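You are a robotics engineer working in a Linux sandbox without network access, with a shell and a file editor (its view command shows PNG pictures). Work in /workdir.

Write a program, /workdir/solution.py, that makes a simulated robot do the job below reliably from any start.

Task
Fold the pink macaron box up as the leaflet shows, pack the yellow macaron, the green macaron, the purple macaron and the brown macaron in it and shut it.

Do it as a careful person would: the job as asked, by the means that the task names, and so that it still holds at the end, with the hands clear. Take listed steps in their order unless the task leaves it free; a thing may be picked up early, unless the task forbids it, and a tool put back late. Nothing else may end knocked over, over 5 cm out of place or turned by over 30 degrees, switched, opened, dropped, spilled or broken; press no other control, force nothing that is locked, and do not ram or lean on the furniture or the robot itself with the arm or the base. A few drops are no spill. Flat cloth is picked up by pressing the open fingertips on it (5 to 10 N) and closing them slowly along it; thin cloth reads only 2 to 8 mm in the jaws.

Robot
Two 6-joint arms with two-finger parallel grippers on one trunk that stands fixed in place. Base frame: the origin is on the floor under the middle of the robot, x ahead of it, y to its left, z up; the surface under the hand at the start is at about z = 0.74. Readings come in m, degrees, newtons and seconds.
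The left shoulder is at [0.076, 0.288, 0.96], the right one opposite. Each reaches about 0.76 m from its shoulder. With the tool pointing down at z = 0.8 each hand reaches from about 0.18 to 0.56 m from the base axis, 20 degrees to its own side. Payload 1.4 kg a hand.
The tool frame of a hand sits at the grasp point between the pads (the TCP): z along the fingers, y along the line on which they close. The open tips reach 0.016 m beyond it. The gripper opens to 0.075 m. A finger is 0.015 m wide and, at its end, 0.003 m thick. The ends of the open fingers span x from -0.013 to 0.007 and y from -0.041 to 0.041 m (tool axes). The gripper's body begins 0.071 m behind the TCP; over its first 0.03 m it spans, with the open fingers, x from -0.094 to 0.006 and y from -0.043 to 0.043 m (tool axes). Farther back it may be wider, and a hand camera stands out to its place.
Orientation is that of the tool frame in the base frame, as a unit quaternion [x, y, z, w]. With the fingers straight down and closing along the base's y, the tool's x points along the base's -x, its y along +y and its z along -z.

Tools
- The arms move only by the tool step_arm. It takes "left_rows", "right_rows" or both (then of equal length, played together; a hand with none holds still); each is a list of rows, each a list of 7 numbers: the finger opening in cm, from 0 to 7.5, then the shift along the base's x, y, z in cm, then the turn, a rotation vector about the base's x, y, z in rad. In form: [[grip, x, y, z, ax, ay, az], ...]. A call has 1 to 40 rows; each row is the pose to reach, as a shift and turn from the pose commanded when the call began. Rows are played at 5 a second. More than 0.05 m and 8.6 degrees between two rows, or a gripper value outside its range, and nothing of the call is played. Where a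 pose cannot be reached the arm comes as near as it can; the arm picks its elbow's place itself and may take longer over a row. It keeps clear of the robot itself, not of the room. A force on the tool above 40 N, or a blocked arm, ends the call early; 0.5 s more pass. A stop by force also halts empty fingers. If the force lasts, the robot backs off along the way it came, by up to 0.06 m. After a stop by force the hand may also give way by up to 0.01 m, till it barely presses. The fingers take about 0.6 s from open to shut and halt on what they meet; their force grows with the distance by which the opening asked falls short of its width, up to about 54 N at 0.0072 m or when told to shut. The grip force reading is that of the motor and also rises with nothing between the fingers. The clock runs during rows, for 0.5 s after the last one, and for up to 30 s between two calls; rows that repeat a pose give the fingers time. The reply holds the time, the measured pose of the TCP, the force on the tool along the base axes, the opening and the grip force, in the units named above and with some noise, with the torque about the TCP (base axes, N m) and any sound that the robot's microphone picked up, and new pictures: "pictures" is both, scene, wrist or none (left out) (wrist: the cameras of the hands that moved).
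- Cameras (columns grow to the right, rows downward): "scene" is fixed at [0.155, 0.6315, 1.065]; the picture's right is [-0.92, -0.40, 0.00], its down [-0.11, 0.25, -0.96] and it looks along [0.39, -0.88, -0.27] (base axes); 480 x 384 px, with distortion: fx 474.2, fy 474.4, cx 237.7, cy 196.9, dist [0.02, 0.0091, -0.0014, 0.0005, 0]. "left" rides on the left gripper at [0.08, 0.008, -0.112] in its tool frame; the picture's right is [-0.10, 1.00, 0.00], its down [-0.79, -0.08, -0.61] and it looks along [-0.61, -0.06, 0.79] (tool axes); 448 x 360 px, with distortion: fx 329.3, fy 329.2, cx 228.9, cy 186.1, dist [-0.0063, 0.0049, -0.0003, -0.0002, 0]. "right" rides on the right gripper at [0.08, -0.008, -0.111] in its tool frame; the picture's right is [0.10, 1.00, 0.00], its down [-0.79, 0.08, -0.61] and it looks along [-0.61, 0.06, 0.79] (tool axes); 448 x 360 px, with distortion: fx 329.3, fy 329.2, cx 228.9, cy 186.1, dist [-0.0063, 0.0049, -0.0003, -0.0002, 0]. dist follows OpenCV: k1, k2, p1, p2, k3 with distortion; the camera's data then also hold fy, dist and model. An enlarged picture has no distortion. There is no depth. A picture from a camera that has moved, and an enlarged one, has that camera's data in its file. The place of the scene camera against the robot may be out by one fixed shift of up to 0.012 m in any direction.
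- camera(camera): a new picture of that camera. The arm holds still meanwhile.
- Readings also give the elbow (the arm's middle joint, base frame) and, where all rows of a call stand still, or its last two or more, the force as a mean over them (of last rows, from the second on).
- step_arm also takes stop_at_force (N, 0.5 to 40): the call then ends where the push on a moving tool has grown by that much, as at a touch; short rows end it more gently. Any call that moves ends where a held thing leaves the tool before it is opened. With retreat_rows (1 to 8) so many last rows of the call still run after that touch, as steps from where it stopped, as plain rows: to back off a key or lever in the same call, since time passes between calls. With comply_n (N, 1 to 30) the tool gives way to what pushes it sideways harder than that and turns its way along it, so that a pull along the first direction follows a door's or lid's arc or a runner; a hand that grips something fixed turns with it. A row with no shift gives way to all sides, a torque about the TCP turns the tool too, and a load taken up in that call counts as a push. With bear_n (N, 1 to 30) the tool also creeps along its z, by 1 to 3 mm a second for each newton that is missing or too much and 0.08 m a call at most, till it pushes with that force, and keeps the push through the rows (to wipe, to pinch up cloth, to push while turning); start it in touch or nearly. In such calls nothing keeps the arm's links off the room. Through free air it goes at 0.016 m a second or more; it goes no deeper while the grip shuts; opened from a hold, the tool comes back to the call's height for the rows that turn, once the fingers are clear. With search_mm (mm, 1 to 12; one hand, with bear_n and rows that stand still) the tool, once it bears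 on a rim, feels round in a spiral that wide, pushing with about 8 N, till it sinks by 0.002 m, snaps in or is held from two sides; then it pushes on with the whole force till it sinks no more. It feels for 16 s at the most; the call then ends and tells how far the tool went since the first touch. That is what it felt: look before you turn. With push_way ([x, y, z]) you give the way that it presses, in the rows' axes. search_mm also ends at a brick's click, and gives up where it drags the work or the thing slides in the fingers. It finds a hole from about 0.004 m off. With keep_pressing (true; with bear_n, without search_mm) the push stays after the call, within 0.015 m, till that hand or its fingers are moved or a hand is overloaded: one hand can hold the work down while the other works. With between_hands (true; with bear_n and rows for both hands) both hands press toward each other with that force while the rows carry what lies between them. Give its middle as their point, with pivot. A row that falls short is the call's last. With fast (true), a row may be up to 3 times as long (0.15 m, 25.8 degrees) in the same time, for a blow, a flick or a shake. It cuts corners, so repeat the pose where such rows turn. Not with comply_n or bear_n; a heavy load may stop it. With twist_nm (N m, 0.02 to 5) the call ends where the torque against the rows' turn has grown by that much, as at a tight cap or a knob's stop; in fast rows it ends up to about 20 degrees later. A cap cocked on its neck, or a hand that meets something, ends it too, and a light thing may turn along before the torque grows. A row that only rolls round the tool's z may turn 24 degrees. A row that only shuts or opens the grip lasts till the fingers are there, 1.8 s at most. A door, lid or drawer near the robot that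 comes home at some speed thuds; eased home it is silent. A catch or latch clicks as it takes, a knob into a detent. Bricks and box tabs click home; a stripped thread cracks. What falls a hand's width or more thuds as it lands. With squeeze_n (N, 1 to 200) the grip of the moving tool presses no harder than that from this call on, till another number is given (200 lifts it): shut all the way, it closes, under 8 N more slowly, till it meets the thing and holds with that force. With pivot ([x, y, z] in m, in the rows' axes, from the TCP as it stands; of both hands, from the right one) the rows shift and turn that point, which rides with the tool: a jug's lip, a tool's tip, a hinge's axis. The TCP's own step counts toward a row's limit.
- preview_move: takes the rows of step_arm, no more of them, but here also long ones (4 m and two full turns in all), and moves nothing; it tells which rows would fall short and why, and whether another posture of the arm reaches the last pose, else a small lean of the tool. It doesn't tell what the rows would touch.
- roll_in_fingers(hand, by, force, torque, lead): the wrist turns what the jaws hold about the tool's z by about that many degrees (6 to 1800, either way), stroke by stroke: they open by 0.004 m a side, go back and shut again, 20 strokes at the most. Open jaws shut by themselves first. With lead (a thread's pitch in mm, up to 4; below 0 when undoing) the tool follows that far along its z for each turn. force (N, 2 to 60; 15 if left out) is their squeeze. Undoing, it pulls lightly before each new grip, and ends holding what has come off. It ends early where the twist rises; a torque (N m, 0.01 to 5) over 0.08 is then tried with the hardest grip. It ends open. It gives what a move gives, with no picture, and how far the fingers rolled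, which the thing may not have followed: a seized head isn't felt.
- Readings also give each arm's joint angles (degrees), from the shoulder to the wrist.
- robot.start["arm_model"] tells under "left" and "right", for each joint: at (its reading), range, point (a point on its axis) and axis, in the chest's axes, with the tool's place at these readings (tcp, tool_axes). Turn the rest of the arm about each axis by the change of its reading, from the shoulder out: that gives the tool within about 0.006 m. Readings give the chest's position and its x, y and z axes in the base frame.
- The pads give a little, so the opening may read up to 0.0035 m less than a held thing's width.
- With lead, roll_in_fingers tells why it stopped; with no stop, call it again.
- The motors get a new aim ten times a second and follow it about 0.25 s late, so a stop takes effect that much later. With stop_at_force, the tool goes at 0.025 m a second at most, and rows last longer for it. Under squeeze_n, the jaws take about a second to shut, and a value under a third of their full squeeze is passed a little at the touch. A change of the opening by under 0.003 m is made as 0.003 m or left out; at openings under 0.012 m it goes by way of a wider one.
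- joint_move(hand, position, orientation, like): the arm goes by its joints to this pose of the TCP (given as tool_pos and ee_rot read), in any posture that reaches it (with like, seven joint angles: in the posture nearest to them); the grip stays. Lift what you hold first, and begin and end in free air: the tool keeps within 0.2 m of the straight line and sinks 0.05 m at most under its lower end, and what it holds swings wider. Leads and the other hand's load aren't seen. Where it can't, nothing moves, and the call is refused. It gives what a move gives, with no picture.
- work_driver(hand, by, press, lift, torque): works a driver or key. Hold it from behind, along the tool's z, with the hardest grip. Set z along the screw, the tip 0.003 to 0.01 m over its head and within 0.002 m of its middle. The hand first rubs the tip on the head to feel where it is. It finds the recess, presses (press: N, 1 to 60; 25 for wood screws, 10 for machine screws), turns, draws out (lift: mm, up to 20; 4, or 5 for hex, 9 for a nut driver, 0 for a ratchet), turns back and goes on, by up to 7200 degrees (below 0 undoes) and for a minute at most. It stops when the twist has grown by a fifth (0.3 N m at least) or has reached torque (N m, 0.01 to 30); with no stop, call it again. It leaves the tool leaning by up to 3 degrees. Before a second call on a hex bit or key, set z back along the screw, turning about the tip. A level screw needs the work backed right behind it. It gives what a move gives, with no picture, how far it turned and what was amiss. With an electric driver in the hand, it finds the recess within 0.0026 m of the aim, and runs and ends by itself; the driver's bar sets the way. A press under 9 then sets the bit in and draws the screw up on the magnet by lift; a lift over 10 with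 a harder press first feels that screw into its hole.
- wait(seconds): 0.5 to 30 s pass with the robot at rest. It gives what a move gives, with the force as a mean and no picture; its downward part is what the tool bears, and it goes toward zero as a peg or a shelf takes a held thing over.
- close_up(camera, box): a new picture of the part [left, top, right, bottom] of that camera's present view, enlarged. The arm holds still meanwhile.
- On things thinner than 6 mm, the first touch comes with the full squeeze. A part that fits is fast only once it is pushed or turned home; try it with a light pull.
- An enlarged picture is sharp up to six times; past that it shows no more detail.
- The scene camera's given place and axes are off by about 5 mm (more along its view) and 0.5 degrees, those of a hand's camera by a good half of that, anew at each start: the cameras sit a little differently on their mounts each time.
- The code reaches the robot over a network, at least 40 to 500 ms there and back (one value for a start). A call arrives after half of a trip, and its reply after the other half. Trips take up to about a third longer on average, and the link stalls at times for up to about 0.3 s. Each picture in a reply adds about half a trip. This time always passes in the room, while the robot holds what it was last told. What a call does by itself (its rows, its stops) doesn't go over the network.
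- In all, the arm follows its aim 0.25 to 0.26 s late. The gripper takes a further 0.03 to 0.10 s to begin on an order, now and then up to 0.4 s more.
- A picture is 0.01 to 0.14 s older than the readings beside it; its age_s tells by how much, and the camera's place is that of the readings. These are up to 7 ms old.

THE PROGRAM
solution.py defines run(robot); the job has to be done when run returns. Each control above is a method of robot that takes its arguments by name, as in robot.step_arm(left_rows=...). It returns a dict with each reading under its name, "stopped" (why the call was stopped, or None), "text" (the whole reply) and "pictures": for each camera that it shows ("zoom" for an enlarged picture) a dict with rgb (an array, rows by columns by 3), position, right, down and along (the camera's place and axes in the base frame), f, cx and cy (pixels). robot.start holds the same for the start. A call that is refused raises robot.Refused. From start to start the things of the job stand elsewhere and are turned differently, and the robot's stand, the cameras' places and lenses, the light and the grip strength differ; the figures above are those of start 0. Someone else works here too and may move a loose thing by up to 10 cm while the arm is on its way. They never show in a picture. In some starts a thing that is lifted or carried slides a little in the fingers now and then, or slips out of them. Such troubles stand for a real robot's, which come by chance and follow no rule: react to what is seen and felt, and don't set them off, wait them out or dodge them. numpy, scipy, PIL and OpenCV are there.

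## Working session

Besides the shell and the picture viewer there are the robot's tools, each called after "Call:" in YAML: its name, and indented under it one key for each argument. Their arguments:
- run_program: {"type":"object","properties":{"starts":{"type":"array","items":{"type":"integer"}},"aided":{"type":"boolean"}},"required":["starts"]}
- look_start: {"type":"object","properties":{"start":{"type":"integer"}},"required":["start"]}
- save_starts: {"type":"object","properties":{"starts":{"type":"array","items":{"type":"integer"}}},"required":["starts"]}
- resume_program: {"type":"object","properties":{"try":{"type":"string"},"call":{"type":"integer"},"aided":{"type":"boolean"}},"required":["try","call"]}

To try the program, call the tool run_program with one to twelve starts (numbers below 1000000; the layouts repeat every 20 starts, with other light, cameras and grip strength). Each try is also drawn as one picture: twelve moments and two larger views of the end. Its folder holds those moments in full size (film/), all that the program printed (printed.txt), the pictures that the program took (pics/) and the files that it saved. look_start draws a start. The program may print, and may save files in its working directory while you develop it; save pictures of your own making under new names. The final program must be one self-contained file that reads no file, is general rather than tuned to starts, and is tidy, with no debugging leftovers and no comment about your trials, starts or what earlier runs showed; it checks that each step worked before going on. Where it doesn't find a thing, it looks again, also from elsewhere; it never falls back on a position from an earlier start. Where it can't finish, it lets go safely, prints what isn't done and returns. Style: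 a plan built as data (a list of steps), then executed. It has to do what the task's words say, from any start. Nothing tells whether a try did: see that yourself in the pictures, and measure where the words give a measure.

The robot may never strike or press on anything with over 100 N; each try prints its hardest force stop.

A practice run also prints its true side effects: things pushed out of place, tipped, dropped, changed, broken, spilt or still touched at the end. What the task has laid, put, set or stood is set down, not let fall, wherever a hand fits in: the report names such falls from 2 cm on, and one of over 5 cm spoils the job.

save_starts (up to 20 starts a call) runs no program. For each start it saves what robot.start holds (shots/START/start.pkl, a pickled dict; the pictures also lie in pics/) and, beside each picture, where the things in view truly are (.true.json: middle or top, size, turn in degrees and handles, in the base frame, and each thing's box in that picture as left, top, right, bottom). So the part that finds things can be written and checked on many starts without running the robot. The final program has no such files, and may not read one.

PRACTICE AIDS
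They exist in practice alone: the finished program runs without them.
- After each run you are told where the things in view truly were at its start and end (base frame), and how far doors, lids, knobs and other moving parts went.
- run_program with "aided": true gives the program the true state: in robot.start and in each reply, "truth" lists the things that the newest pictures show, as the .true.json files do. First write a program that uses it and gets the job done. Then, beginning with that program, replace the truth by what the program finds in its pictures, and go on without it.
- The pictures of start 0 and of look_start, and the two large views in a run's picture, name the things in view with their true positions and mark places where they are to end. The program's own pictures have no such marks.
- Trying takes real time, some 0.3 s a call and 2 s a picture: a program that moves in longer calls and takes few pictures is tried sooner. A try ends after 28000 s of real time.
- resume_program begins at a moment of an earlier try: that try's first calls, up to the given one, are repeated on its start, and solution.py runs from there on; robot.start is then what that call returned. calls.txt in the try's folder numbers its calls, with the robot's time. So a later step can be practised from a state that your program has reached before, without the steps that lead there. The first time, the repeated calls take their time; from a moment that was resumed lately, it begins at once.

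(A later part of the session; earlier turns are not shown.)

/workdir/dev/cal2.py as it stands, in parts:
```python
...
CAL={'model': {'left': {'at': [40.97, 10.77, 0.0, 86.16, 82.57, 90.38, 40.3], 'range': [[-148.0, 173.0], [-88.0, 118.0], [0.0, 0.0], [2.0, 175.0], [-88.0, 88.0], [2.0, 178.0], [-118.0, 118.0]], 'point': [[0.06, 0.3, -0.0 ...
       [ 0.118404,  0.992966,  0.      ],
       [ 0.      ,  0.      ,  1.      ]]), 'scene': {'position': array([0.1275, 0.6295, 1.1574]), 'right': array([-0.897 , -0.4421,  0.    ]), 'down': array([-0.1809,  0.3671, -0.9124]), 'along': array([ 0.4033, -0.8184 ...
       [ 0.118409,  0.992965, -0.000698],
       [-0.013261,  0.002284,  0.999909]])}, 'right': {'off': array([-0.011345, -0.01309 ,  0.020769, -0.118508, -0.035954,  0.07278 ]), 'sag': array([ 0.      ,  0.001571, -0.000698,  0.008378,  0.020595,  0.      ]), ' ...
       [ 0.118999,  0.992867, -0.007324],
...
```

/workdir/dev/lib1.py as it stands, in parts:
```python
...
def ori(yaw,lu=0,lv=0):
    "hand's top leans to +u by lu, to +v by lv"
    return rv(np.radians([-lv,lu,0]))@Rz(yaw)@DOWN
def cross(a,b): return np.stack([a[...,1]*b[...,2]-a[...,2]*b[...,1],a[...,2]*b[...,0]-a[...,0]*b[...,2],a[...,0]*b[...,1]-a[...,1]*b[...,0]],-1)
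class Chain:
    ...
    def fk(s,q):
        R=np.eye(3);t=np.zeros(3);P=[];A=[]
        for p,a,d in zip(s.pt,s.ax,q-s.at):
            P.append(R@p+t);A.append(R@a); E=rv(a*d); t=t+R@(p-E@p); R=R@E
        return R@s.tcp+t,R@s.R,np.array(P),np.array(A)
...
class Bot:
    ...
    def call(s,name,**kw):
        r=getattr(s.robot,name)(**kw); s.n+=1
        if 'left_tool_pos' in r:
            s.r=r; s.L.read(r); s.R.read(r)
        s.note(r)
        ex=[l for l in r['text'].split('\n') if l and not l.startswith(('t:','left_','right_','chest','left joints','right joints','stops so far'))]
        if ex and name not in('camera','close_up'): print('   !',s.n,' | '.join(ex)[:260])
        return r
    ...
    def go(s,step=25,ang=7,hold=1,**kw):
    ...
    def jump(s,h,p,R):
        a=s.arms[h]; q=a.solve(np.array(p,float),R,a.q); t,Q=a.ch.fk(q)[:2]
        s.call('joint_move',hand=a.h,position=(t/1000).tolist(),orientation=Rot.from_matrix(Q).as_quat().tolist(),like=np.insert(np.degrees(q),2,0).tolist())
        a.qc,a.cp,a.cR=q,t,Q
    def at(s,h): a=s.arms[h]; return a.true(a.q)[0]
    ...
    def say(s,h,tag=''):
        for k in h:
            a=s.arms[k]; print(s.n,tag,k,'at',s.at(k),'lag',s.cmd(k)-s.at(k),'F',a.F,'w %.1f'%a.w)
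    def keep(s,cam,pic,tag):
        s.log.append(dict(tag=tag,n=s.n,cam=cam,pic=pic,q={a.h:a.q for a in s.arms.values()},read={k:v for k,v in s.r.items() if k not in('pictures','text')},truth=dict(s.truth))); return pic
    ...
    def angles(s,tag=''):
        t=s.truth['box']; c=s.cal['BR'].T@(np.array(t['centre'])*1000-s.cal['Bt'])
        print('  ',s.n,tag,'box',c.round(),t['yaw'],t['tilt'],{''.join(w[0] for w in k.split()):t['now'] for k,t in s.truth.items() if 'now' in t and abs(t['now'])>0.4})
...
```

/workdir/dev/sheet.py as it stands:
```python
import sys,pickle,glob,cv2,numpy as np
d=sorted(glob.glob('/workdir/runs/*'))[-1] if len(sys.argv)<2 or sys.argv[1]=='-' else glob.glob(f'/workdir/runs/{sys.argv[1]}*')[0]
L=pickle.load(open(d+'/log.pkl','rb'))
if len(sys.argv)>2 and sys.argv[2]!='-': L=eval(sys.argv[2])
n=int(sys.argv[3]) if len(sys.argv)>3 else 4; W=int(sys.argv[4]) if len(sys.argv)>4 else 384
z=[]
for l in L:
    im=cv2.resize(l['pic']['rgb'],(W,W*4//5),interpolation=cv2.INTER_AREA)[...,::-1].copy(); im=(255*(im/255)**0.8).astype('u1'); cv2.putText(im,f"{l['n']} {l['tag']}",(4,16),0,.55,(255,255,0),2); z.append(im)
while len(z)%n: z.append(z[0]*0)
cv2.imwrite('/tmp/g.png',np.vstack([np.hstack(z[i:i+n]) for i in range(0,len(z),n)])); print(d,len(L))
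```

Call:
run_program:
  starts: [2]

```text
start 2: the program ran to its end; ended at 154 s after 68 calls; force stops 0; side effects: none; picture: runs/014_start2/film.png
truly, at the start (base frame, m): pink macaron box middle [0.332, -0.008, 0.741], turned -173.0 degrees; macaron middle [0.535, 0.101, 0.757], turned 91.0 degrees; pink macaron box inside top [0.332, -0.009, 0.743], turned -173.0 degrees; macaron middle [0.537, 0.021, 0.757], turned 131.0 degrees; macaron middle [0.538, -0.059, 0.757], turned 171.0 degrees; macaron middle [0.54, -0.139, 0.757], turned -149.0 degrees; pink macaron box back wall middle [0.343, -0.108, 0.741], turned to -0.0 degrees (shut 90.0, open 0.0); pink macaron box right back ear middle [0.249, -0.118, 0.741], turned to 0.0 degrees (shut 90.0, open 0.0); pink macaron box lid middle [0.355, -0.203, 0.741], turned to 0.0 degrees (shut 90.0, open 0.0); pink macaron box right lid wing middle [0.27, -0.216, 0.741], turned to 0.0 degrees (shut 90.0, open 0.0); pink macaron box right side middle [0.237, -0.019, 0.741], turned to -0.0 degrees (shut 90.0, open 0.0); pink macaron box left back ear middle [0.438, -0.096, 0.741], turned to 0.0 degrees (shut 90.0, open 0.0); pink macaron box left lid wing middle [0.44, -0.196, 0.741], turned to 0.0 degrees (shut 90.0, open 0.0); pink macaron box right front ear middle [0.225, 0.083, 0.741], turned to -0.0 degrees (shut 90.0, open 0.0); pink macaron box left side middle [0.427, 0.003, 0.741], turned to -0.0 degrees (shut 90.0, open 0.0); pink macaron box front wall middle [0.32, 0.092, 0.741], turned to -0.0 degrees (shut 90.0, open 0.0)
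truly, at the end (base frame, m): pink macaron box middle [0.332, -0.008, 0.742], turned -173.0 degrees; macaron middle [0.535, 0.101, 0.757], turned 91.0 degrees; pink macaron box inside top [0.332, -0.01, 0.743], turned -173.0 degrees; macaron middle [0.537, 0.021, 0.757], turned 131.0 degrees; macaron middle [0.538, -0.059, 0.757], turned 171.0 degrees; pink macaron box lid middle [0.355, -0.203, 0.741], turned to 0.0 degrees (shut 90.0, open 0.0); pink macaron box inner wall middle [0.314, 0.146, 0.741], turned to 0.6 degrees (shut 90.0, open 0.0); pink macaron box wall top middle [0.317, 0.119, 0.742], turned to -0.5 degrees (shut 90.0, open 0.0); pink macaron box front wall middle [0.32, 0.092, 0.742], turned to -0.1 degrees (shut 90.0, open 0.0); pink macaron box right lid wing middle [0.27, -0.216, 0.742], turned to 0.1 degrees (shut 90.0, open 0.0); pink macaron box left lid wing middle [0.44, -0.196, 0.742], turned to 0.1 degrees (shut 90.0, open 0.0); pink macaron box lid flap middle [0.365, -0.293, 0.742], turned to 0.1 degrees (shut 90.0, open 0.0); pink macaron box back wall middle [0.343, -0.108, 0.742], turned to -0.0 degrees (shut 90.0, open 0.0); pink macaron box left front ear middle [0.415, 0.105, 0.742], turned to -0.0 degrees (shut 90.0, open 0.0); pink macaron box right front ear middle [0.225, 0.083, 0.742], turned to -0.0 degrees (shut 90.0, open 0.0); pink macaron box right back ear middle [0.249, -0.119, 0.742], turned to 0.0 degrees (shut 90.0, open 0.0)
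truly, parts that move: pink macaron box back wall turns from 90 (shut) to 0 (open) degrees: -0 at the start, -0.1 to -0 on the way, -0 at the end; pink macaron box right back ear turns from 90 (shut) to 0 (open) degrees: 0 at the start, 0 to 0 on the way, 0 at the end; pink macaron box lid turns from 90 (shut) to 0 (open) degrees: 0 at the start, 0 to 0.1 on the way, 0 at the end; pink macaron box right lid wing turns from 90 (shut) to 0 (open) degrees: 0 at the start, 0 to 0.1 on the way, 0.1 at the end; pink macaron box right side turns from 90 (shut) to 0 (open) degrees: -0 at the start, -0 to -0 on the way, -0 at the end; pink macaron box left back ear turns from 90 (shut) to 0 (open) degrees: 0 at the start, 0 to 0 on the way, 0 at the end; pink macaron box left lid wing turns from 90 (shut) to 0 (open) degrees: 0 at the start, 0 to 0.1 on the way, 0.1 at the end; pink macaron box right front ear turns from 90 (shut) to 0 (open) degrees: -0 at the start, -0 to -0 on the way, -0 at the end
8.4    7.3] lag [ 1.3 -1.6 -1.3] F [-0.1 -0.5  2.3] w 0.0
53  L at [ -0.7 140.8   5.2] lag [ 0.7 -0.8 -2.2] F [-1.2  0.8  8. ] w 0.0
53  R at [  -2.  -198.5    4.8] lag [ 2.  -1.5 -1.8] F [-0.1 -0.1  1.8] w 0.0
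54  L at [ -1.3 140.3   4.6] lag [ 1.3 -0.2 -3.6] F [-1.2  2.9 13.8] w 0.0
54  R at [  -2.1 -198.5    3.6] lag [ 2.1 -1.5 -2.6] F [-1.4 -0.7  5.4] w 0.0
55  L at [ -1.4 140.3   4.1] lag [ 1.4 -0.3 -5.1] F [-0.8  4.4 18.7] w 0.0
55  R at [  -2.2 -199.2    3.2] lag [ 2.2 -0.8 -4.2] F [-2.  -0.  10.3] w 0.0
56  L at [ -1.7 140.5   3.8] lag [ 1.7 -0.5 -6.8] F [ 0.3  5.3 25. ] w 0.0
56  R at [  -2.5 -199.3    2.7] lag [ 2.5 -0.7 -5.7] F [-2.6  0.3 17.2] w 0.0
57  L at [ -1.6 140.7   3.4] lag [ 1.6 -0.7 -8.4] F [ 0.9  6.  28.4] w 0.0
57  R at [  -2.5 -200.1    2. ] lag [ 2.5  0.1 -7. ] F [-3.   0.2 23.7] w 0.0
58  L at [ -3.2 141.4   1.6] lag [ 3.1 -1.4 -8.6] F [ 1.2  6.3 29.7] w 0.0
58  R at [  -2.8 -200.4    1.7] lag [ 2.8  0.4 -8.7] F [-2.4  1.2 27.2] w 0.0
59  L at [ -1.  140.8   3.1] lag [  9.   -0.8 -10.1] F [-0.6  5.4 29.4] w 0.0
59  R at [  -2.4 -200.3    1.7] lag [10.4  0.2 -8.7] F [-3.2  2.7 28.1] w 0.0
60  L at [ -5.9 141.9   1.1] lag [-2.1 -1.8 -8.1] F [ 5.   8.3 30.5] w 0.0
60  R at [  -5.4 -200.3    0.9] lag [-2.6  0.3 -7.9] F [-0.5  1.1 25.5] w 0.0
61  L at [ -2.3 141.9   2.4] lag [ 2.3  6.1 -9.4] F [ 0.3  4.5 28.9] w 0.0
61  R at [  -3.3 -197.9    1.4] lag [ 3.3  5.9 -8.4] F [-2.5 -0.9 27.1] w 0.0
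62  L at [ -3.6 139.7   1.4] lag [ 3.6 -7.7 -8.4] F [ 2.  10.2 30.8] w 0.0
62  R at [  -4.4 -202.1    0.9] lag [ 4.4 -5.9 -7.9] F [-2.8  4.4 28.4] w 0.0
63  L at [ -4.  141.4   2.5] lag [ 4.  -1.4 -9.5] F [ 3.   5.9 29.7] w 0.0
63  R at [  -3.3 -200.1    0.7] lag [ 3.3  0.1 -7.7] F [-2.9  0.6 27.6] w 0.0
64  L at [ -2.2 140.2   3.8] lag [ 2.2 -0.2 -7.8] F [ 3.7  5.5 25. ] w 0.0
64  R at [  -2.2 -200.     2.4] lag [ 2.2  0.  -6.4] F [-2.4  0.7 22.7] w 0.0
65  L at [ -1.5 140.    4.5] lag [ 1.5  0.1 -5.5] F [ 3.9  4.8 18.8] w 0.0
65  R at [  -1.9 -200.     2.9] lag [ 1.9 -0.  -3.9] F [ 0.5  1.5 14.6] w 0.0
66  L at [ -1.2 139.8   5. ] lag [ 1.2  0.2 -3. ] F [ 4.2  2.9 11.6] w 0.0
66  R at [  -1.9 -199.3    3.4] lag [ 1.9 -0.7 -1.4] F [1.6 0.8 6.3] w 0.0
67  L at [ -1.  139.7   5.7] lag [ 1.   0.3 -0.7] F [3.1 1.3 5. ] w 0.0
67  R at [  -1.4 -199.7    4.1] lag [ 1.4 -0.3  0.9] F [ 2.9  1.7 -1.1] w 0.0
68  L at [ -0.8 139.7   7. ] lag [0.8 0.3 1. ] F [ 3.3 -0.9 -2.5] w 0.0
68  R at [  -0.1 -199.1    6.1] lag [ 0.1 -0.9  1.9] F [ 1.2  0.6 -2.6] w 0.0
```

```bash
cd /workdir/dev && cat > idk.py <<'E'
import sys,glob
from lib1 import *
from cal2 import CAL
np.set_printoptions(precision=2)
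H=pickle.load(open('/workdir/runs/014_start2/hist.pkl','rb'))
print(H[0]['left']['keys'])
import cv2
im=np.full((700,1800,3),255,'u1')
for hi,h in enumerate(('left','right')):
    c=Chain(CAL['model'][h]); E=[];T=[];D=[]
    for x in H:
        x=x[h]; t,R,P,A=c.fk(x['q']); tau=cross(A,t-P)@x['F']/1000+A@x['M']
        E.append(np.degrees(x['qc']-x['q']));T.append(-tau)
        p=np.array(x['path']); D.append(np.degrees(p[-1]-p[0]))
    E,T,D=map(np.array,(E,T,D))
    for j in range(6):
        k=np.polyfit(E[:,j],T[:,j],1); m=abs(D[:30,j])>1; f=np.polyfit(np.sign(D[:30,j][m]),E[:30,j][m],1)
        print(h,j,'Nm/rad %.1f off %.2f rms %.3f'%(k[0]*57.3,k[1],np.std(T[:,j]-np.polyval(k,E[:,j]))),'fric lag',f,'rms %.2f'%np.std(E[:30,j][m]-np.polyval(f,np.sign(D[:30,j][m]))))
        sx=140/abs(E[:,j]).max(); sy=160/abs(T[:,j]).max(); o=np.array([150+300*j,175+350*hi])
        cv2.line(im,(o[0]-140,o[1]),(o[0]+140,o[1]),(200,200,200));cv2.line(im,(o[0],o[1]-160),(o[0],o[1]+160),(200,200,200))
        cv2.putText(im,'%.2f deg %.2f Nm'%(140/sx,160/sy),(o[0]-140,o[1]-150),0,.5,0)
        for i in range(len(E)): cv2.circle(im,(int(o[0]+E[i,j]*sx),int(o[1]-T[i,j]*sy)),3,(255,0,0) if i<30 else (0,0,255),-1)
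cv2.imwrite('/tmp/g.png',im)
E
python3 idk.py; head -36 ../runs/014_start2/printed.txt
```

```text
['stopped', 'text', 't', 'left_tool_pos', 'left_ee_rot', 'left_force', 'left_mean force', 'left_moment', 'left_grip_width', 'left_grasp_force', 'left_joint angles', 'left_elbow', 'right_tool_pos', 'right_ee_rot', 'right_force', 'right_mean force', 'right_moment', 'right_grip_width', 'right_grasp_force', 'right_joint angles', 'right_elbow', "left joints allow a turn about the tool's z of", "right joints allow a turn about the tool's z of", 'chest position', 'chest axes', 'pictures']
left 0 Nm/rad 225.7 off 0.25 rms 0.453 fric lag [ 0.07 -0.05] rms 0.11
left 1 Nm/rad 322.9 off 0.79 rms 1.339 fric lag [ 0.22 -0.02] rms 0.15
left 2 Nm/rad 271.4 off 0.44 rms 1.031 fric lag [ 0.1  -0.05] rms 0.18
left 3 Nm/rad 15.1 off 0.12 rms 0.721 fric lag [0.47 0.04] rms 0.19
left 4 Nm/rad 13.9 off 0.07 rms 0.152 fric lag [0.42 0.02] rms 0.14
left 5 Nm/rad 6.7 off -0.02 rms 0.061 fric lag [ 0.54 -0.03] rms 0.16
right 0 Nm/rad 149.8 off 0.04 rms 0.338 fric lag [0.08 0.02] rms 0.07
right 1 Nm/rad 285.9 off 0.65 rms 1.654 fric lag [0.23 0.  ] rms 0.16
right 2 Nm/rad 192.5 off 0.13 rms 1.044 fric lag [0.15 0.  ] rms 0.21
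right 3 Nm/rad 16.8 off -0.00 rms 0.759 fric lag [ 0.36 -0.05] rms 0.20
right 4 Nm/rad 10.2 off -0.03 rms 0.118 fric lag [ 0.44 -0.  ] rms 0.11
right 5 Nm/rad 5.4 off 0.01 rms 0.054 fric lag [ 0.55 -0.02] rms 0.13
34  L at [ -1.3 140.9   6.7] lag [ 1.2 -0.9 -0.7] F [-0.9  0.2  1.9] w 0.0
34  R at [  -0.7 -200.7    7.2] lag [ 0.7  0.7 -1.2] F [-0.2 -0.2  1.8] w 0.0
35  L at [ -1.3 141.1   5.7] lag [ 1.3 -1.1 -2.7] F [-2.6  1.1 11.2] w 0.0
35  R at [  -0.9 -201.     4.5] lag [ 0.9  1.  -1.5] F [-0.6 -0.   1.7] w 0.0
36  L at [ -1.5 141.2   5.1] lag [ 1.5 -1.2 -4.1] F [-2.6  1.2 17.5] w 0.0
36  R at [  -1.3 -200.7    2.6] lag [ 1.3  0.7 -1.6] F [-1.7 -0.9  3. ] w 0.0
37  L at [ -1.1 141.8   4.4] lag [ 1.1 -1.7 -5.4] F [-3.9  0.1 25.4] w 0.0
37  R at [  -1.4 -200.6    2.2] lag [ 1.4  0.6 -3.2] F [-0.7 -0.8  8. ] w 0.0
38  L at [ -1.6 141.9   3.9] lag [ 1.6 -1.9 -6.9] F [-3.   0.8 29. ] w 0.0
38  R at [  -1.4 -200.8    2.3] lag [ 1.4  0.8 -5.3] F [-2.4 -1.1 10.9] w 0.0
39  L at [ -2.2 143.    2.1] lag [ 2.2 -2.9 -7.1] F [-3.3  0.2 29.7] w 0.0
39  R at [  -1.8 -200.5    2. ] lag [ 1.8  0.5 -7. ] F [-1.5 -2.  15.1] w 0.0
40  L at [ -3.4 143.4   1. ] lag [ 3.4 -3.4 -8. ] F [-2.3  0.3 30.6] w 0.0
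40  R at [  -1.9 -200.5    1.8] lag [ 1.8  0.5 -8.8] F [-0.2 -2.5 18.1] w 0.0
41  L at [ -1.9 143.5   1.2] lag [ 9.9 -3.5 -8.2] F [-5.1 -1.1 31.6] w 0.0
41  R at [  -1.1 -200.3    2. ] lag [ 9.1  0.3 -9. ] F [-2.  -2.5 17.9] w 0.0
42  L at [ -5.9 143.6   0.6] lag [-2.1 -3.6 -7.6] F [-0.7 -0.1 30.8] w 0.0
42  R at [  -4.5 -200.6    1.1] lag [-3.5  0.6 -8.1] F [ 4.9 -2.4 20.7] w 0.0
43  L at [ -3.3 145.2   0.8] lag [ 3.3  2.8 -7.8] F [-3.9 -2.1 31.6] w 0.0
43  R at [  -2.3 -199.4    1.6] lag [ 2.3  7.4 -8.6] F [ 1.7 -6.4 23.5] w 0.0
44  L at [ -3.8 141.3   1.1] lag [ 3.8 -9.3 -8.1] F [-2.9  2.7 31.1] w 0.0
44  R at [  -1.1 -202.6    1.8] lag [ 1.1 -5.4 -8.8] F [-1.3 -0.3 16.1] w 0.0
45  L at [ -4.3 145.    0.8] lag [ 4.3 -4.9 -7.8] F [-2.5 -2.  31.1] w 0.0
45  R at [  -2.  -200.5    1.6] lag [ 1.9  0.5 -8.6] F [ 2.8 -3.5 20.9] w 0.0
46  L at [ -2.9 143.4   3.1] lag [ 2.9 -3.4 -7.1] F [-2.1 -1.9 29.9] w 0.0
46  R at [  -1.7 -200.4    2.1] lag [ 1.7  0.4 -6.1] F [ 4.5 -2.5 14.7] w 0.0
47  L at [ -1.1 141.7   4.6] lag [ 1.1 -1.7 -5.6] F [-0.8 -2.2 23.8] w 0.0
47  R at [  -1.3 -200.     2.8] lag [ 1.2  0.  -3.7] F [ 4.3 -2.   8.7] w 0.0
48  L at [ -0.9 141.5   5.4] lag [ 0.9 -1.5 -3.4] F [ 0.6 -2.  15.4] w 0.0
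48  R at [  -1.1 -200.     3.1] lag [ 1.1  0.  -1.1] F [ 3.3 -1.4  3.4] w 0.0
49  L at [ -0.7 141.    6.3] lag [ 0.7 -1.  -1.3] F [ 0.9 -1.9  5.6] w 0.0
49  R at [  -0.6 -199.9    3.7] lag [ 0.6 -0.1  1.3] F [ 3.   0.  -2.5] w 0.0
50  L at [ -0.4 141.1   7.1] lag [ 0.4 -1.1  0.9] F [ 2.3 -2.9 -0.2] w 0.0
50  R at [   0.6 -199.7    6.3] lag [-0.6 -0.3  1.7] F [ 1.9 -0.3 -2.4] w 0.0
52  L at [ -0.  140.9   6.5] lag [-0.  -0.9 -0.5] F [-0.2  0.1  2.2] w 0.0
52  R at [  -1.3 -198.4    7.3] lag [ 1.3 -1.6 -1.3] F [-0.1 -0.5  2.3] w 0.0
```

View /tmp/g.png

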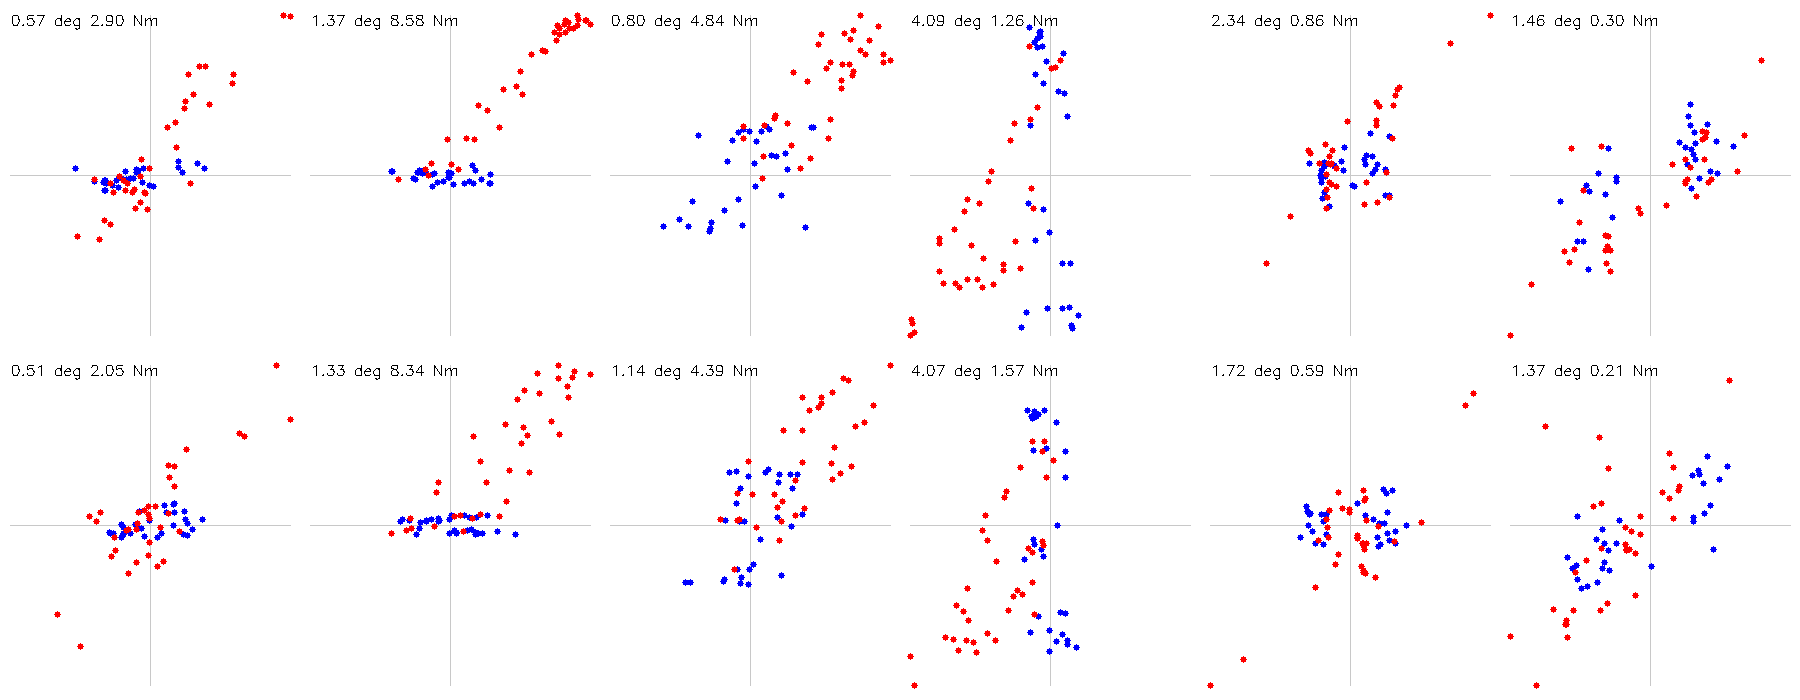

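```bash
cd /workdir/dev && cat > idf.py <<'E'
from lib1 import *
from cal2 import CAL
np.set_printoptions(precision=2)
c=Chain(CAL['model']['left'])
H=pickle.load(open('/workdir/runs/013_start2/hist.pkl','rb'))
for i,x in enumerate(H):
    x=x['left']
    if x['path'] is None: continue
    t,R,P,A=c.fk(x['q']); tau=cross(A,t-P)@x['F']/1000+A@x['M']
    tip=t+R@[0,37.5 if i<20 else -37.5,16]; Jt=cross(A,tip-P)/1000
    w=1/np.array([.2,.4,1.5,1,.12,.1]); F=np.linalg.lstsq(Jt*w[:,None],tau*w,rcond=None)[0]
    print(i,'tau',tau,'F',(CAL['BR'].T@F).round(1),'lag',np.degrees(x['qc']-x['q']))
E
python3 idf.py | head -24; cat ../runs/011_start2/printed.txt | head -14
```

```text
6 tau [-0.49  0.89  2.33  2.    0.16  0.21] F [-2.8  3.6 -0.5] lag [ 0.25  0.52 -0.69  0.88 -0.44  0.88]
7 tau [-0.33 -0.64 -0.08  0.32  0.2  -0.06] F [1.  0.2 1.2] lag [ 0.13  0.4   0.09 -0.47 -0.38  0.79]
8 tau [-0.13 -0.47 -0.06  0.24  0.19 -0.05] F [0.7 0.  1. ] lag [-0.    0.24  0.08 -0.29 -0.37  0.66]
9 tau [-0.4   0.19  1.19  1.19  0.23  0.05] F [-0.7  1.8  0.5] lag [ 0.05  0.48 -0.28 -0.16 -0.36  0.55]
10 tau [-0.36 -0.81  0.41  0.91  0.19  0.07] F [-0.7  1.5  2.6] lag [ 0.07  0.54 -0.33 -0.17 -0.36  0.57]
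11 tau [-0.7  -1.8  -2.87 -1.93  0.48 -0.35] F [ 6.  -2.9  1. ] lag [ 0.13  0.12 -0.39  1.67 -1.83  0.94]
12 tau [-0.19 -0.01 -1.5  -1.56  0.16 -0.25] F [ 3.8 -2.5 -2.1] lag [-0.06 -0.21 -0.45  0.97 -0.5   0.59]
13 tau [-0.13 -0.5  -1.92 -1.7   0.16 -0.26] F [ 4.  -2.9 -1.1] lag [-0.07 -0.38  0.06  0.66 -0.5   0.41]
14 tau [-0.29 -0.22 -1.94 -1.83  0.23 -0.33] F [ 5.  -3.3 -2. ] lag [-0.08 -0.39  0.03  0.6  -0.53  0.56]
15 tau [-0.24 -0.57 -1.73 -1.32  0.19 -0.22] F [ 3.4 -2.4 -0.4] lag [-0.05 -0.2  -0.24  0.   -0.45  0.62]
16 tau [-0.23 -0.   -1.57 -1.46  0.16 -0.24] F [ 3.6 -2.6 -2. ] lag [ 0.07 -0.33  0.05 -0.35 -0.34  0.51]
17 tau [-0.3  -0.45 -1.47 -1.07  0.22 -0.22] F [ 3.3 -2.2 -0.8] lag [ 0.09 -0.31  0.2  -0.48 -0.35  0.45]
18 tau [-0.03 -0.49  0.01  0.33  0.12 -0.05] F [ 0.4 -0.2  1.1] lag [ 0.02  0.3   0.07 -0.5  -0.38  0.43]
19 tau [ 0.6   1.37  0.83 -0.04 -0.29  0.08] F [-1.7 -0.1 -2.8] lag [ 0.1  -0.56  0.18  0.4  -0.04 -0.54]
22 tau [ 0.4  -0.4  -1.3  -0.85 -0.19 -0.06] F [-0.6 -1.3  0.9] lag [ 0.21 -0.26  0.18 -0.56  0.56  0.87]
23 tau [ 0.21 -0.42 -0.1   0.16 -0.11 -0.02] F [-0.7  0.6  2. ] lag [ 0.18  0.23  0.15 -0.56  0.51  0.67]
24 tau [-0.06 -0.49 -0.06  0.26  0.01  0.  ] F [0.1 0.3 1.9] lag [ 0.12  0.18  0.18 -0.54  0.51  0.45]
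25 tau [-0.08 -0.65 -0.18  0.22  0.07 -0.04] F [0.3 0.5 2.5] lag [ 0.06  0.35  0.08 -0.5   0.47  0.39]
26 tau [ 0.06 -1.5  -0.45  0.42  0.13 -0.03] F [0.4 0.5 5.2] lag [ 0.09  0.57  0.08 -0.75  0.37  0.42]
27 tau [ 0.67  0.67  2.02  1.32 -0.35  0.2 ] F [-3.2  1.8 -0.2] lag [-0.1   0.37 -0.27 -0.63  1.21 -0.99]
28 tau [ 0.19  0.92  0.29 -0.25 -0.22  0.06] F [-0.9 -0.7 -3.1] lag [ 0.15 -0.41 -0.1   0.35  0.51 -0.41]
29 tau [ 0.13  0.77  0.39 -0.12 -0.2   0.08] F [-0.7 -0.7 -2.7] lag [ 0.04 -0.41  0.15  0.19  0.48 -0.52]
30 tau [ 0.43  0.57 -0.13 -0.46 -0.34  0.07] F [-1.1 -1.5 -2.3] lag [ 0.07 -0.28  0.03  0.12  0.5  -0.5 ]
31 tau [-0.05  0.74  1.9   1.21 -0.11  0.18] F [-1.7  2.  -0.8] lag [-0.07  0.09  0.21  0.05  0.41 -0.64]
4  R at [ 57.7 -60.    2.5] lag [ 2.3 -0.  -6.5] F [ 0.2 -1.8  9.6] w 0.0
   5  box [0. 0. 1.] -173.0 0 {}
7  L at [ 94.9 140.1   2.6] lag [-0.9 -1.  -2.6] F [-0.1  0.5  2.9] w 75.0
8  L at [ 94.5 129.6   4.5] lag [-0.5 -8.6 -1.6] F [-5.2  6.   1.2] w 75.0
9  L at [ 95.  129.    7.4] lag [-1.  -9.7  3.4] F [ 1.5  3.8 -2.4] w 75.0
   9 a10 box [0. 0. 1.] -173.0 0 {'lfe': 2.9}
10  L at [ 94.8 127.2  18.9] lag [ -0.8 -11.6   3.6] F [ 1.7  3.6 -3.7] w 75.0
   10 a25 box [0. 0. 1.] -173.0 0 {'lfe': 14.2}
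11  L at [ 94.5 122.9  29.9] lag [ -0.5 -13.9   2.9] F [ 0.5  4.  -2. ] w 75.0
   11 a40 box [0. 0. 1.] -173.0 0 {'lfe': 25.6}
   12  box [0. 0. 1.] -173.0 0 {'lfe': 25.6}
   13 rel box [0. 0. 1.] -173.0 0 {'lfe': 7.6}
   14   5s box [0. 0. 1.] -173.0 0 {'lfe': 7.6}
   16  box [0. 0. 1.] -173.0 0 {'lfe': 7.6}
```

```bash
cd /workdir/dev && cat >> lib1.py <<'E'
def touch(b,h,start,step=1.5,more=0):
    "go down till the tip stops; gives (height read, height commanded)"
    p=np.array(start,float); b.go(**{h:[(p,)]},step=6); zs=[b.at(h)[2]]; a=b.arms[h]
    def t2():
        t,R,P,A=a.ch.fk(a.q); return cross(A[1],t-P[1])@a.F/1000+A[1]@b.r[a.h+'_moment']
    T=[t2()]
    for i in range(12):
        p=p-[0,0,step]; b.go(**{h:[(p,)]},step=1,hold=2); zs.append(b.at(h)[2]); T.append(t2())
        if T[-1]<-1.6: break
    print('touch',h,np.array(zs),np.array(T),'cmd',p[2]); return zs[-1],p[2]
def tipshot(b,a,tag,w=70):
    c=np.array([80,8 if a.h=='left' else -8,-112.]); s=1 if a.h=='left' else -1
    Rc=np.array([[-.1*s,1,0],[-.79,-.08*s,-.61],[-.61,-.06*s,.79]]); d=Rc@(a.tip-c); u,v=229+329*d[0]/d[2],186+329*d[1]/d[2]
    b.keep('zoom',b.call('close_up',camera=a.h,box=[int(x) for x in(u-w/2,v-w*.4,u+w/2,v+w*.4)])['pictures']['zoom'],tag)
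E
cat > e7.py <<'E'
def trial(b,lean,depth,V=52,s=1,shots=True):
    a=b.L; O=ori(-90,s*lean,0); a.tip=np.array([0,s*37.5,16]); tag=f'l{lean} d{depth}'
    b.go(L=[((s*126,V,25),O,75)])
    z0,zc=touch(b,'L',(s*126,V,7))
    b.go(L=[((s*(119.5-depth),V,zc),)],step=3,hold=1); b.say('L','in')
    b.go(L=[((s*(119.5-depth),V,z0+1),)],step=.7,hold=1); b.say('L','eased'); tipshot(b,a,tag+' eased')
    b.go(L=[((s*(119.5-depth),V,z0+6),)],step=1.5,hold=1); b.say('L','up6'); tipshot(b,a,tag+' up6'); b.angles()
    b.go(L=[((s*(118-depth),V,z0+13),)],step=1.5,hold=1); b.say('L','up13'); tipshot(b,a,tag+' up13'); b.angles()
    b.go(L=[((s*130,V,z0+13),)],step=5)
def main(b):
    b.jump('L',(60,120,150),ori(-90)); b.jump('R',(0,-130,150),ori(0))
    b.go(R=[((-18,-58,25),ori(0,0,-25),0)]); b.go(R=[((-18,-58,-4),)],step=3)
    for lean,depth in((6,10),(0,10),(6,16),(12,10)): trial(b,lean,depth)
E
cat cal2.py lib1.py e7.py > ../solution.py; OMP_NUM_THREADS=1 python3 dry.py
```

```text
calls 92
call 41 {'links': 0}
call 42 {'links': 0}
call 44 {'links': 0}
call 46 {'links': 0}
call 48 {'links': 2}
call 63 {'links': 3}
call 64 {'links': 3}
call 66 {'links': 3}
call 68 {'links': 4}
```

Call:
run_program:
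  starts: [2]
  aided: true

```text
start 2: the program ran to its end; ended at 44 s after 29 calls; force stops 0; side effects: mac box is still touched; picture: runs/015_start2/film.png
truly, at the start (base frame, m): pink macaron box middle [0.332, -0.008, 0.741], turned -173.0 degrees; macaron middle [0.535, 0.101, 0.757], turned 91.0 degrees; pink macaron box inside top [0.332, -0.009, 0.743], turned -173.0 degrees; macaron middle [0.537, 0.021, 0.757], turned 131.0 degrees; macaron middle [0.538, -0.059, 0.757], turned 171.0 degrees; macaron middle [0.54, -0.139, 0.757], turned -149.0 degrees; pink macaron box back wall middle [0.343, -0.108, 0.741], turned to -0.0 degrees (shut 90.0, open 0.0); pink macaron box right back ear middle [0.249, -0.118, 0.741], turned to 0.0 degrees (shut 90.0, open 0.0); pink macaron box lid middle [0.355, -0.203, 0.741], turned to 0.0 degrees (shut 90.0, open 0.0); pink macaron box right lid wing middle [0.27, -0.216, 0.741], turned to 0.0 degrees (shut 90.0, open 0.0); pink macaron box right side middle [0.237, -0.019, 0.741], turned to -0.0 degrees (shut 90.0, open 0.0); pink macaron box left back ear middle [0.438, -0.096, 0.741], turned to 0.0 degrees (shut 90.0, open 0.0); pink macaron box left lid wing middle [0.44, -0.196, 0.741], turned to 0.0 degrees (shut 90.0, open 0.0); pink macaron box right front ear middle [0.225, 0.083, 0.741], turned to -0.0 degrees (shut 90.0, open 0.0); pink macaron box left side middle [0.427, 0.003, 0.741], turned to -0.0 degrees (shut 90.0, open 0.0); pink macaron box front wall middle [0.32, 0.092, 0.741], turned to -0.0 degrees (shut 90.0, open 0.0)
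truly, at the end (base frame, m): pink macaron box middle [0.33, -0.003, 0.741], turned -173.0 degrees; macaron middle [0.535, 0.101, 0.757], turned 91.0 degrees; pink macaron box inside top [0.33, -0.005, 0.743], turned -173.0 degrees; macaron middle [0.537, 0.021, 0.757], turned 131.0 degrees; macaron middle [0.538, -0.059, 0.757], turned 171.0 degrees; macaron middle [0.54, -0.139, 0.757], turned -149.0 degrees; pink macaron box back wall middle [0.342, -0.103, 0.741], turned to 0.1 degrees (shut 90.0, open 0.0); pink macaron box left side middle [0.425, 0.008, 0.742], turned to 1.0 degrees (shut 90.0, open 0.0); pink macaron box left front ear middle [0.412, 0.11, 0.742], turned to -0.0 degrees (shut 90.0, open 0.0); pink macaron box right back ear middle [0.247, -0.114, 0.742], turned to 0.1 degrees (shut 90.0, open 0.0); pink macaron box right side middle [0.235, -0.014, 0.742], turned to 0.1 degrees (shut 90.0, open 0.0); pink macaron box front wall middle [0.318, 0.097, 0.742], turned to 0.2 degrees (shut 90.0, open 0.0); pink macaron box left back ear middle [0.437, -0.091, 0.742], turned to 0.0 degrees (shut 90.0, open 0.0); pink macaron box wall top middle [0.314, 0.124, 0.742], turned to -0.0 degrees (shut 90.0, open 0.0); pink macaron box lid middle [0.353, -0.198, 0.742], turned to -0.1 degrees (shut 90.0, open 0.0); pink macaron box inner wall middle [0.311, 0.151, 0.742], turned to -0.0 degrees (shut 90.0, open 0.0)
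truly, parts that move: pink macaron box back wall turns from 90 (shut) to 0 (open) degrees: -0 at the start, -0 to 0.1 on the way, 0.1 at the end; pink macaron box right back ear turns from 90 (shut) to 0 (open) degrees: 0 at the start, 0 to 0.1 on the way, 0.1 at the end; pink macaron box lid turns from 90 (shut) to 0 (open) degrees: 0 at the start, -0.1 to 0 on the way, -0.1 at the end; pink macaron box right lid wing turns from 90 (shut) to 0 (open) degrees: 0 at the start, 0 to 0 on the way, 0 at the end; pink macaron box right side turns from 90 (shut) to 0 (open) degrees: -0 at the start, -0 to 0.1 on the way, 0.1 at the end; pink macaron box left back ear turns from 90 (shut) to 0 (open) degrees: 0 at the start, 0 to 0 on the way, 0 at the end; pink macaron box left lid wing turns from 90 (shut) to 0 (open) degrees: 0 at the start, 0 to 0 on the way, -0 at the end; pink macaron box right front ear turns from 90 (shut) to 0 (open) degrees: -0 at the start, -0 to -0 on the way, -0 at the end
touch L [11.   7.8  6.1  5.4  3.6  2.3  2. ] [-0.7  0.7  0.7 -0.5  0.2 -0.6 -2.7] cmd -2.0
13 in L at [124.6  52.3   2. ] lag [-15.1  -0.3  -4. ] F [ 7.1 -1.9  5.1] w 75.0
14 eased L at [120.4  51.1   2.9] lag [-10.9   0.9   0.1] F [0.8 0.8 0.2] w 75.0
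16 up6 L at [116.1  51.3   4.3] lag [-6.6  0.7  3.6] F [ 1.5  0.3 -3. ] w 75.0
   17  box [-2.  4.  1.] -173.0 0 {'ls': 0.7}
18 up13 L at [109.9  52.3  11.9] lag [-1.9 -0.3  3.1] F [ 2.  -0.9 -2.4] w 75.0
   19  box [-1.  5.  1.] -173.0 0 {'ls': 1.0}
touch L [8.6 7.5 6.1 4.2 3.6 3.4] [-1.  -0.5 -0.1 -0.6 -0.9 -3.9] cmd -0.5
   ! 28 left hand out of reach, approached as far as the arm can: row 6 (row 6: the arm would meet the other arm; short by 0.005 m and 0.0 degrees)
SHORT
28  L at [122.8  50.2   5.9] lag [0. 0. 0.] F [ 7.1 -3.1 10.8] w 74.7
28  R at [-20.1 -55.6   2.4] lag [ 2.1 -2.4 -6.4] F [ 0.7 -2.8 10.4] w 0.0
   29  box [-1.  5.  1.] -173.0 0 {'ls': 1.0}
```

```bash
cd /workdir/dev && cat $(ls -d ../runs/* | tail -1)/printed.txt | head -14; python3 sheet.py - - 3 400
```

```text
touch L [11.   7.8  6.1  5.4  3.6  2.3  2. ] [-0.7  0.7  0.7 -0.5  0.2 -0.6 -2.7] cmd -2.0
13 in L at [124.6  52.3   2. ] lag [-15.1  -0.3  -4. ] F [ 7.1 -1.9  5.1] w 75.0
14 eased L at [120.4  51.1   2.9] lag [-10.9   0.9   0.1] F [0.8 0.8 0.2] w 75.0
16 up6 L at [116.1  51.3   4.3] lag [-6.6  0.7  3.6] F [ 1.5  0.3 -3. ] w 75.0
   17  box [-2.  4.  1.] -173.0 0 {'ls': 0.7}
18 up13 L at [109.9  52.3  11.9] lag [-1.9 -0.3  3.1] F [ 2.  -0.9 -2.4] w 75.0
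   19  box [-1.  5.  1.] -173.0 0 {'ls': 1.0}
touch L [8.6 7.5 6.1 4.2 3.6 3.4] [-1.  -0.5 -0.1 -0.6 -0.9 -3.9] cmd -0.5
   ! 28 left hand out of reach, approached as far as the arm can: row 6 (row 6: the arm would meet the other arm; short by 0.005 m and 0.0 degrees)
SHORT
28  L at [122.8  50.2   5.9] lag [0. 0. 0.] F [ 7.1 -3.1 10.8] w 74.7
28  R at [-20.1 -55.6   2.4] lag [ 2.1 -2.4 -6.4] F [ 0.7 -2.8 10.4] w 0.0
   29  box [-1.  5.  1.] -173.0 0 {'ls': 1.0}
/workdir/runs/015_start2 4
```

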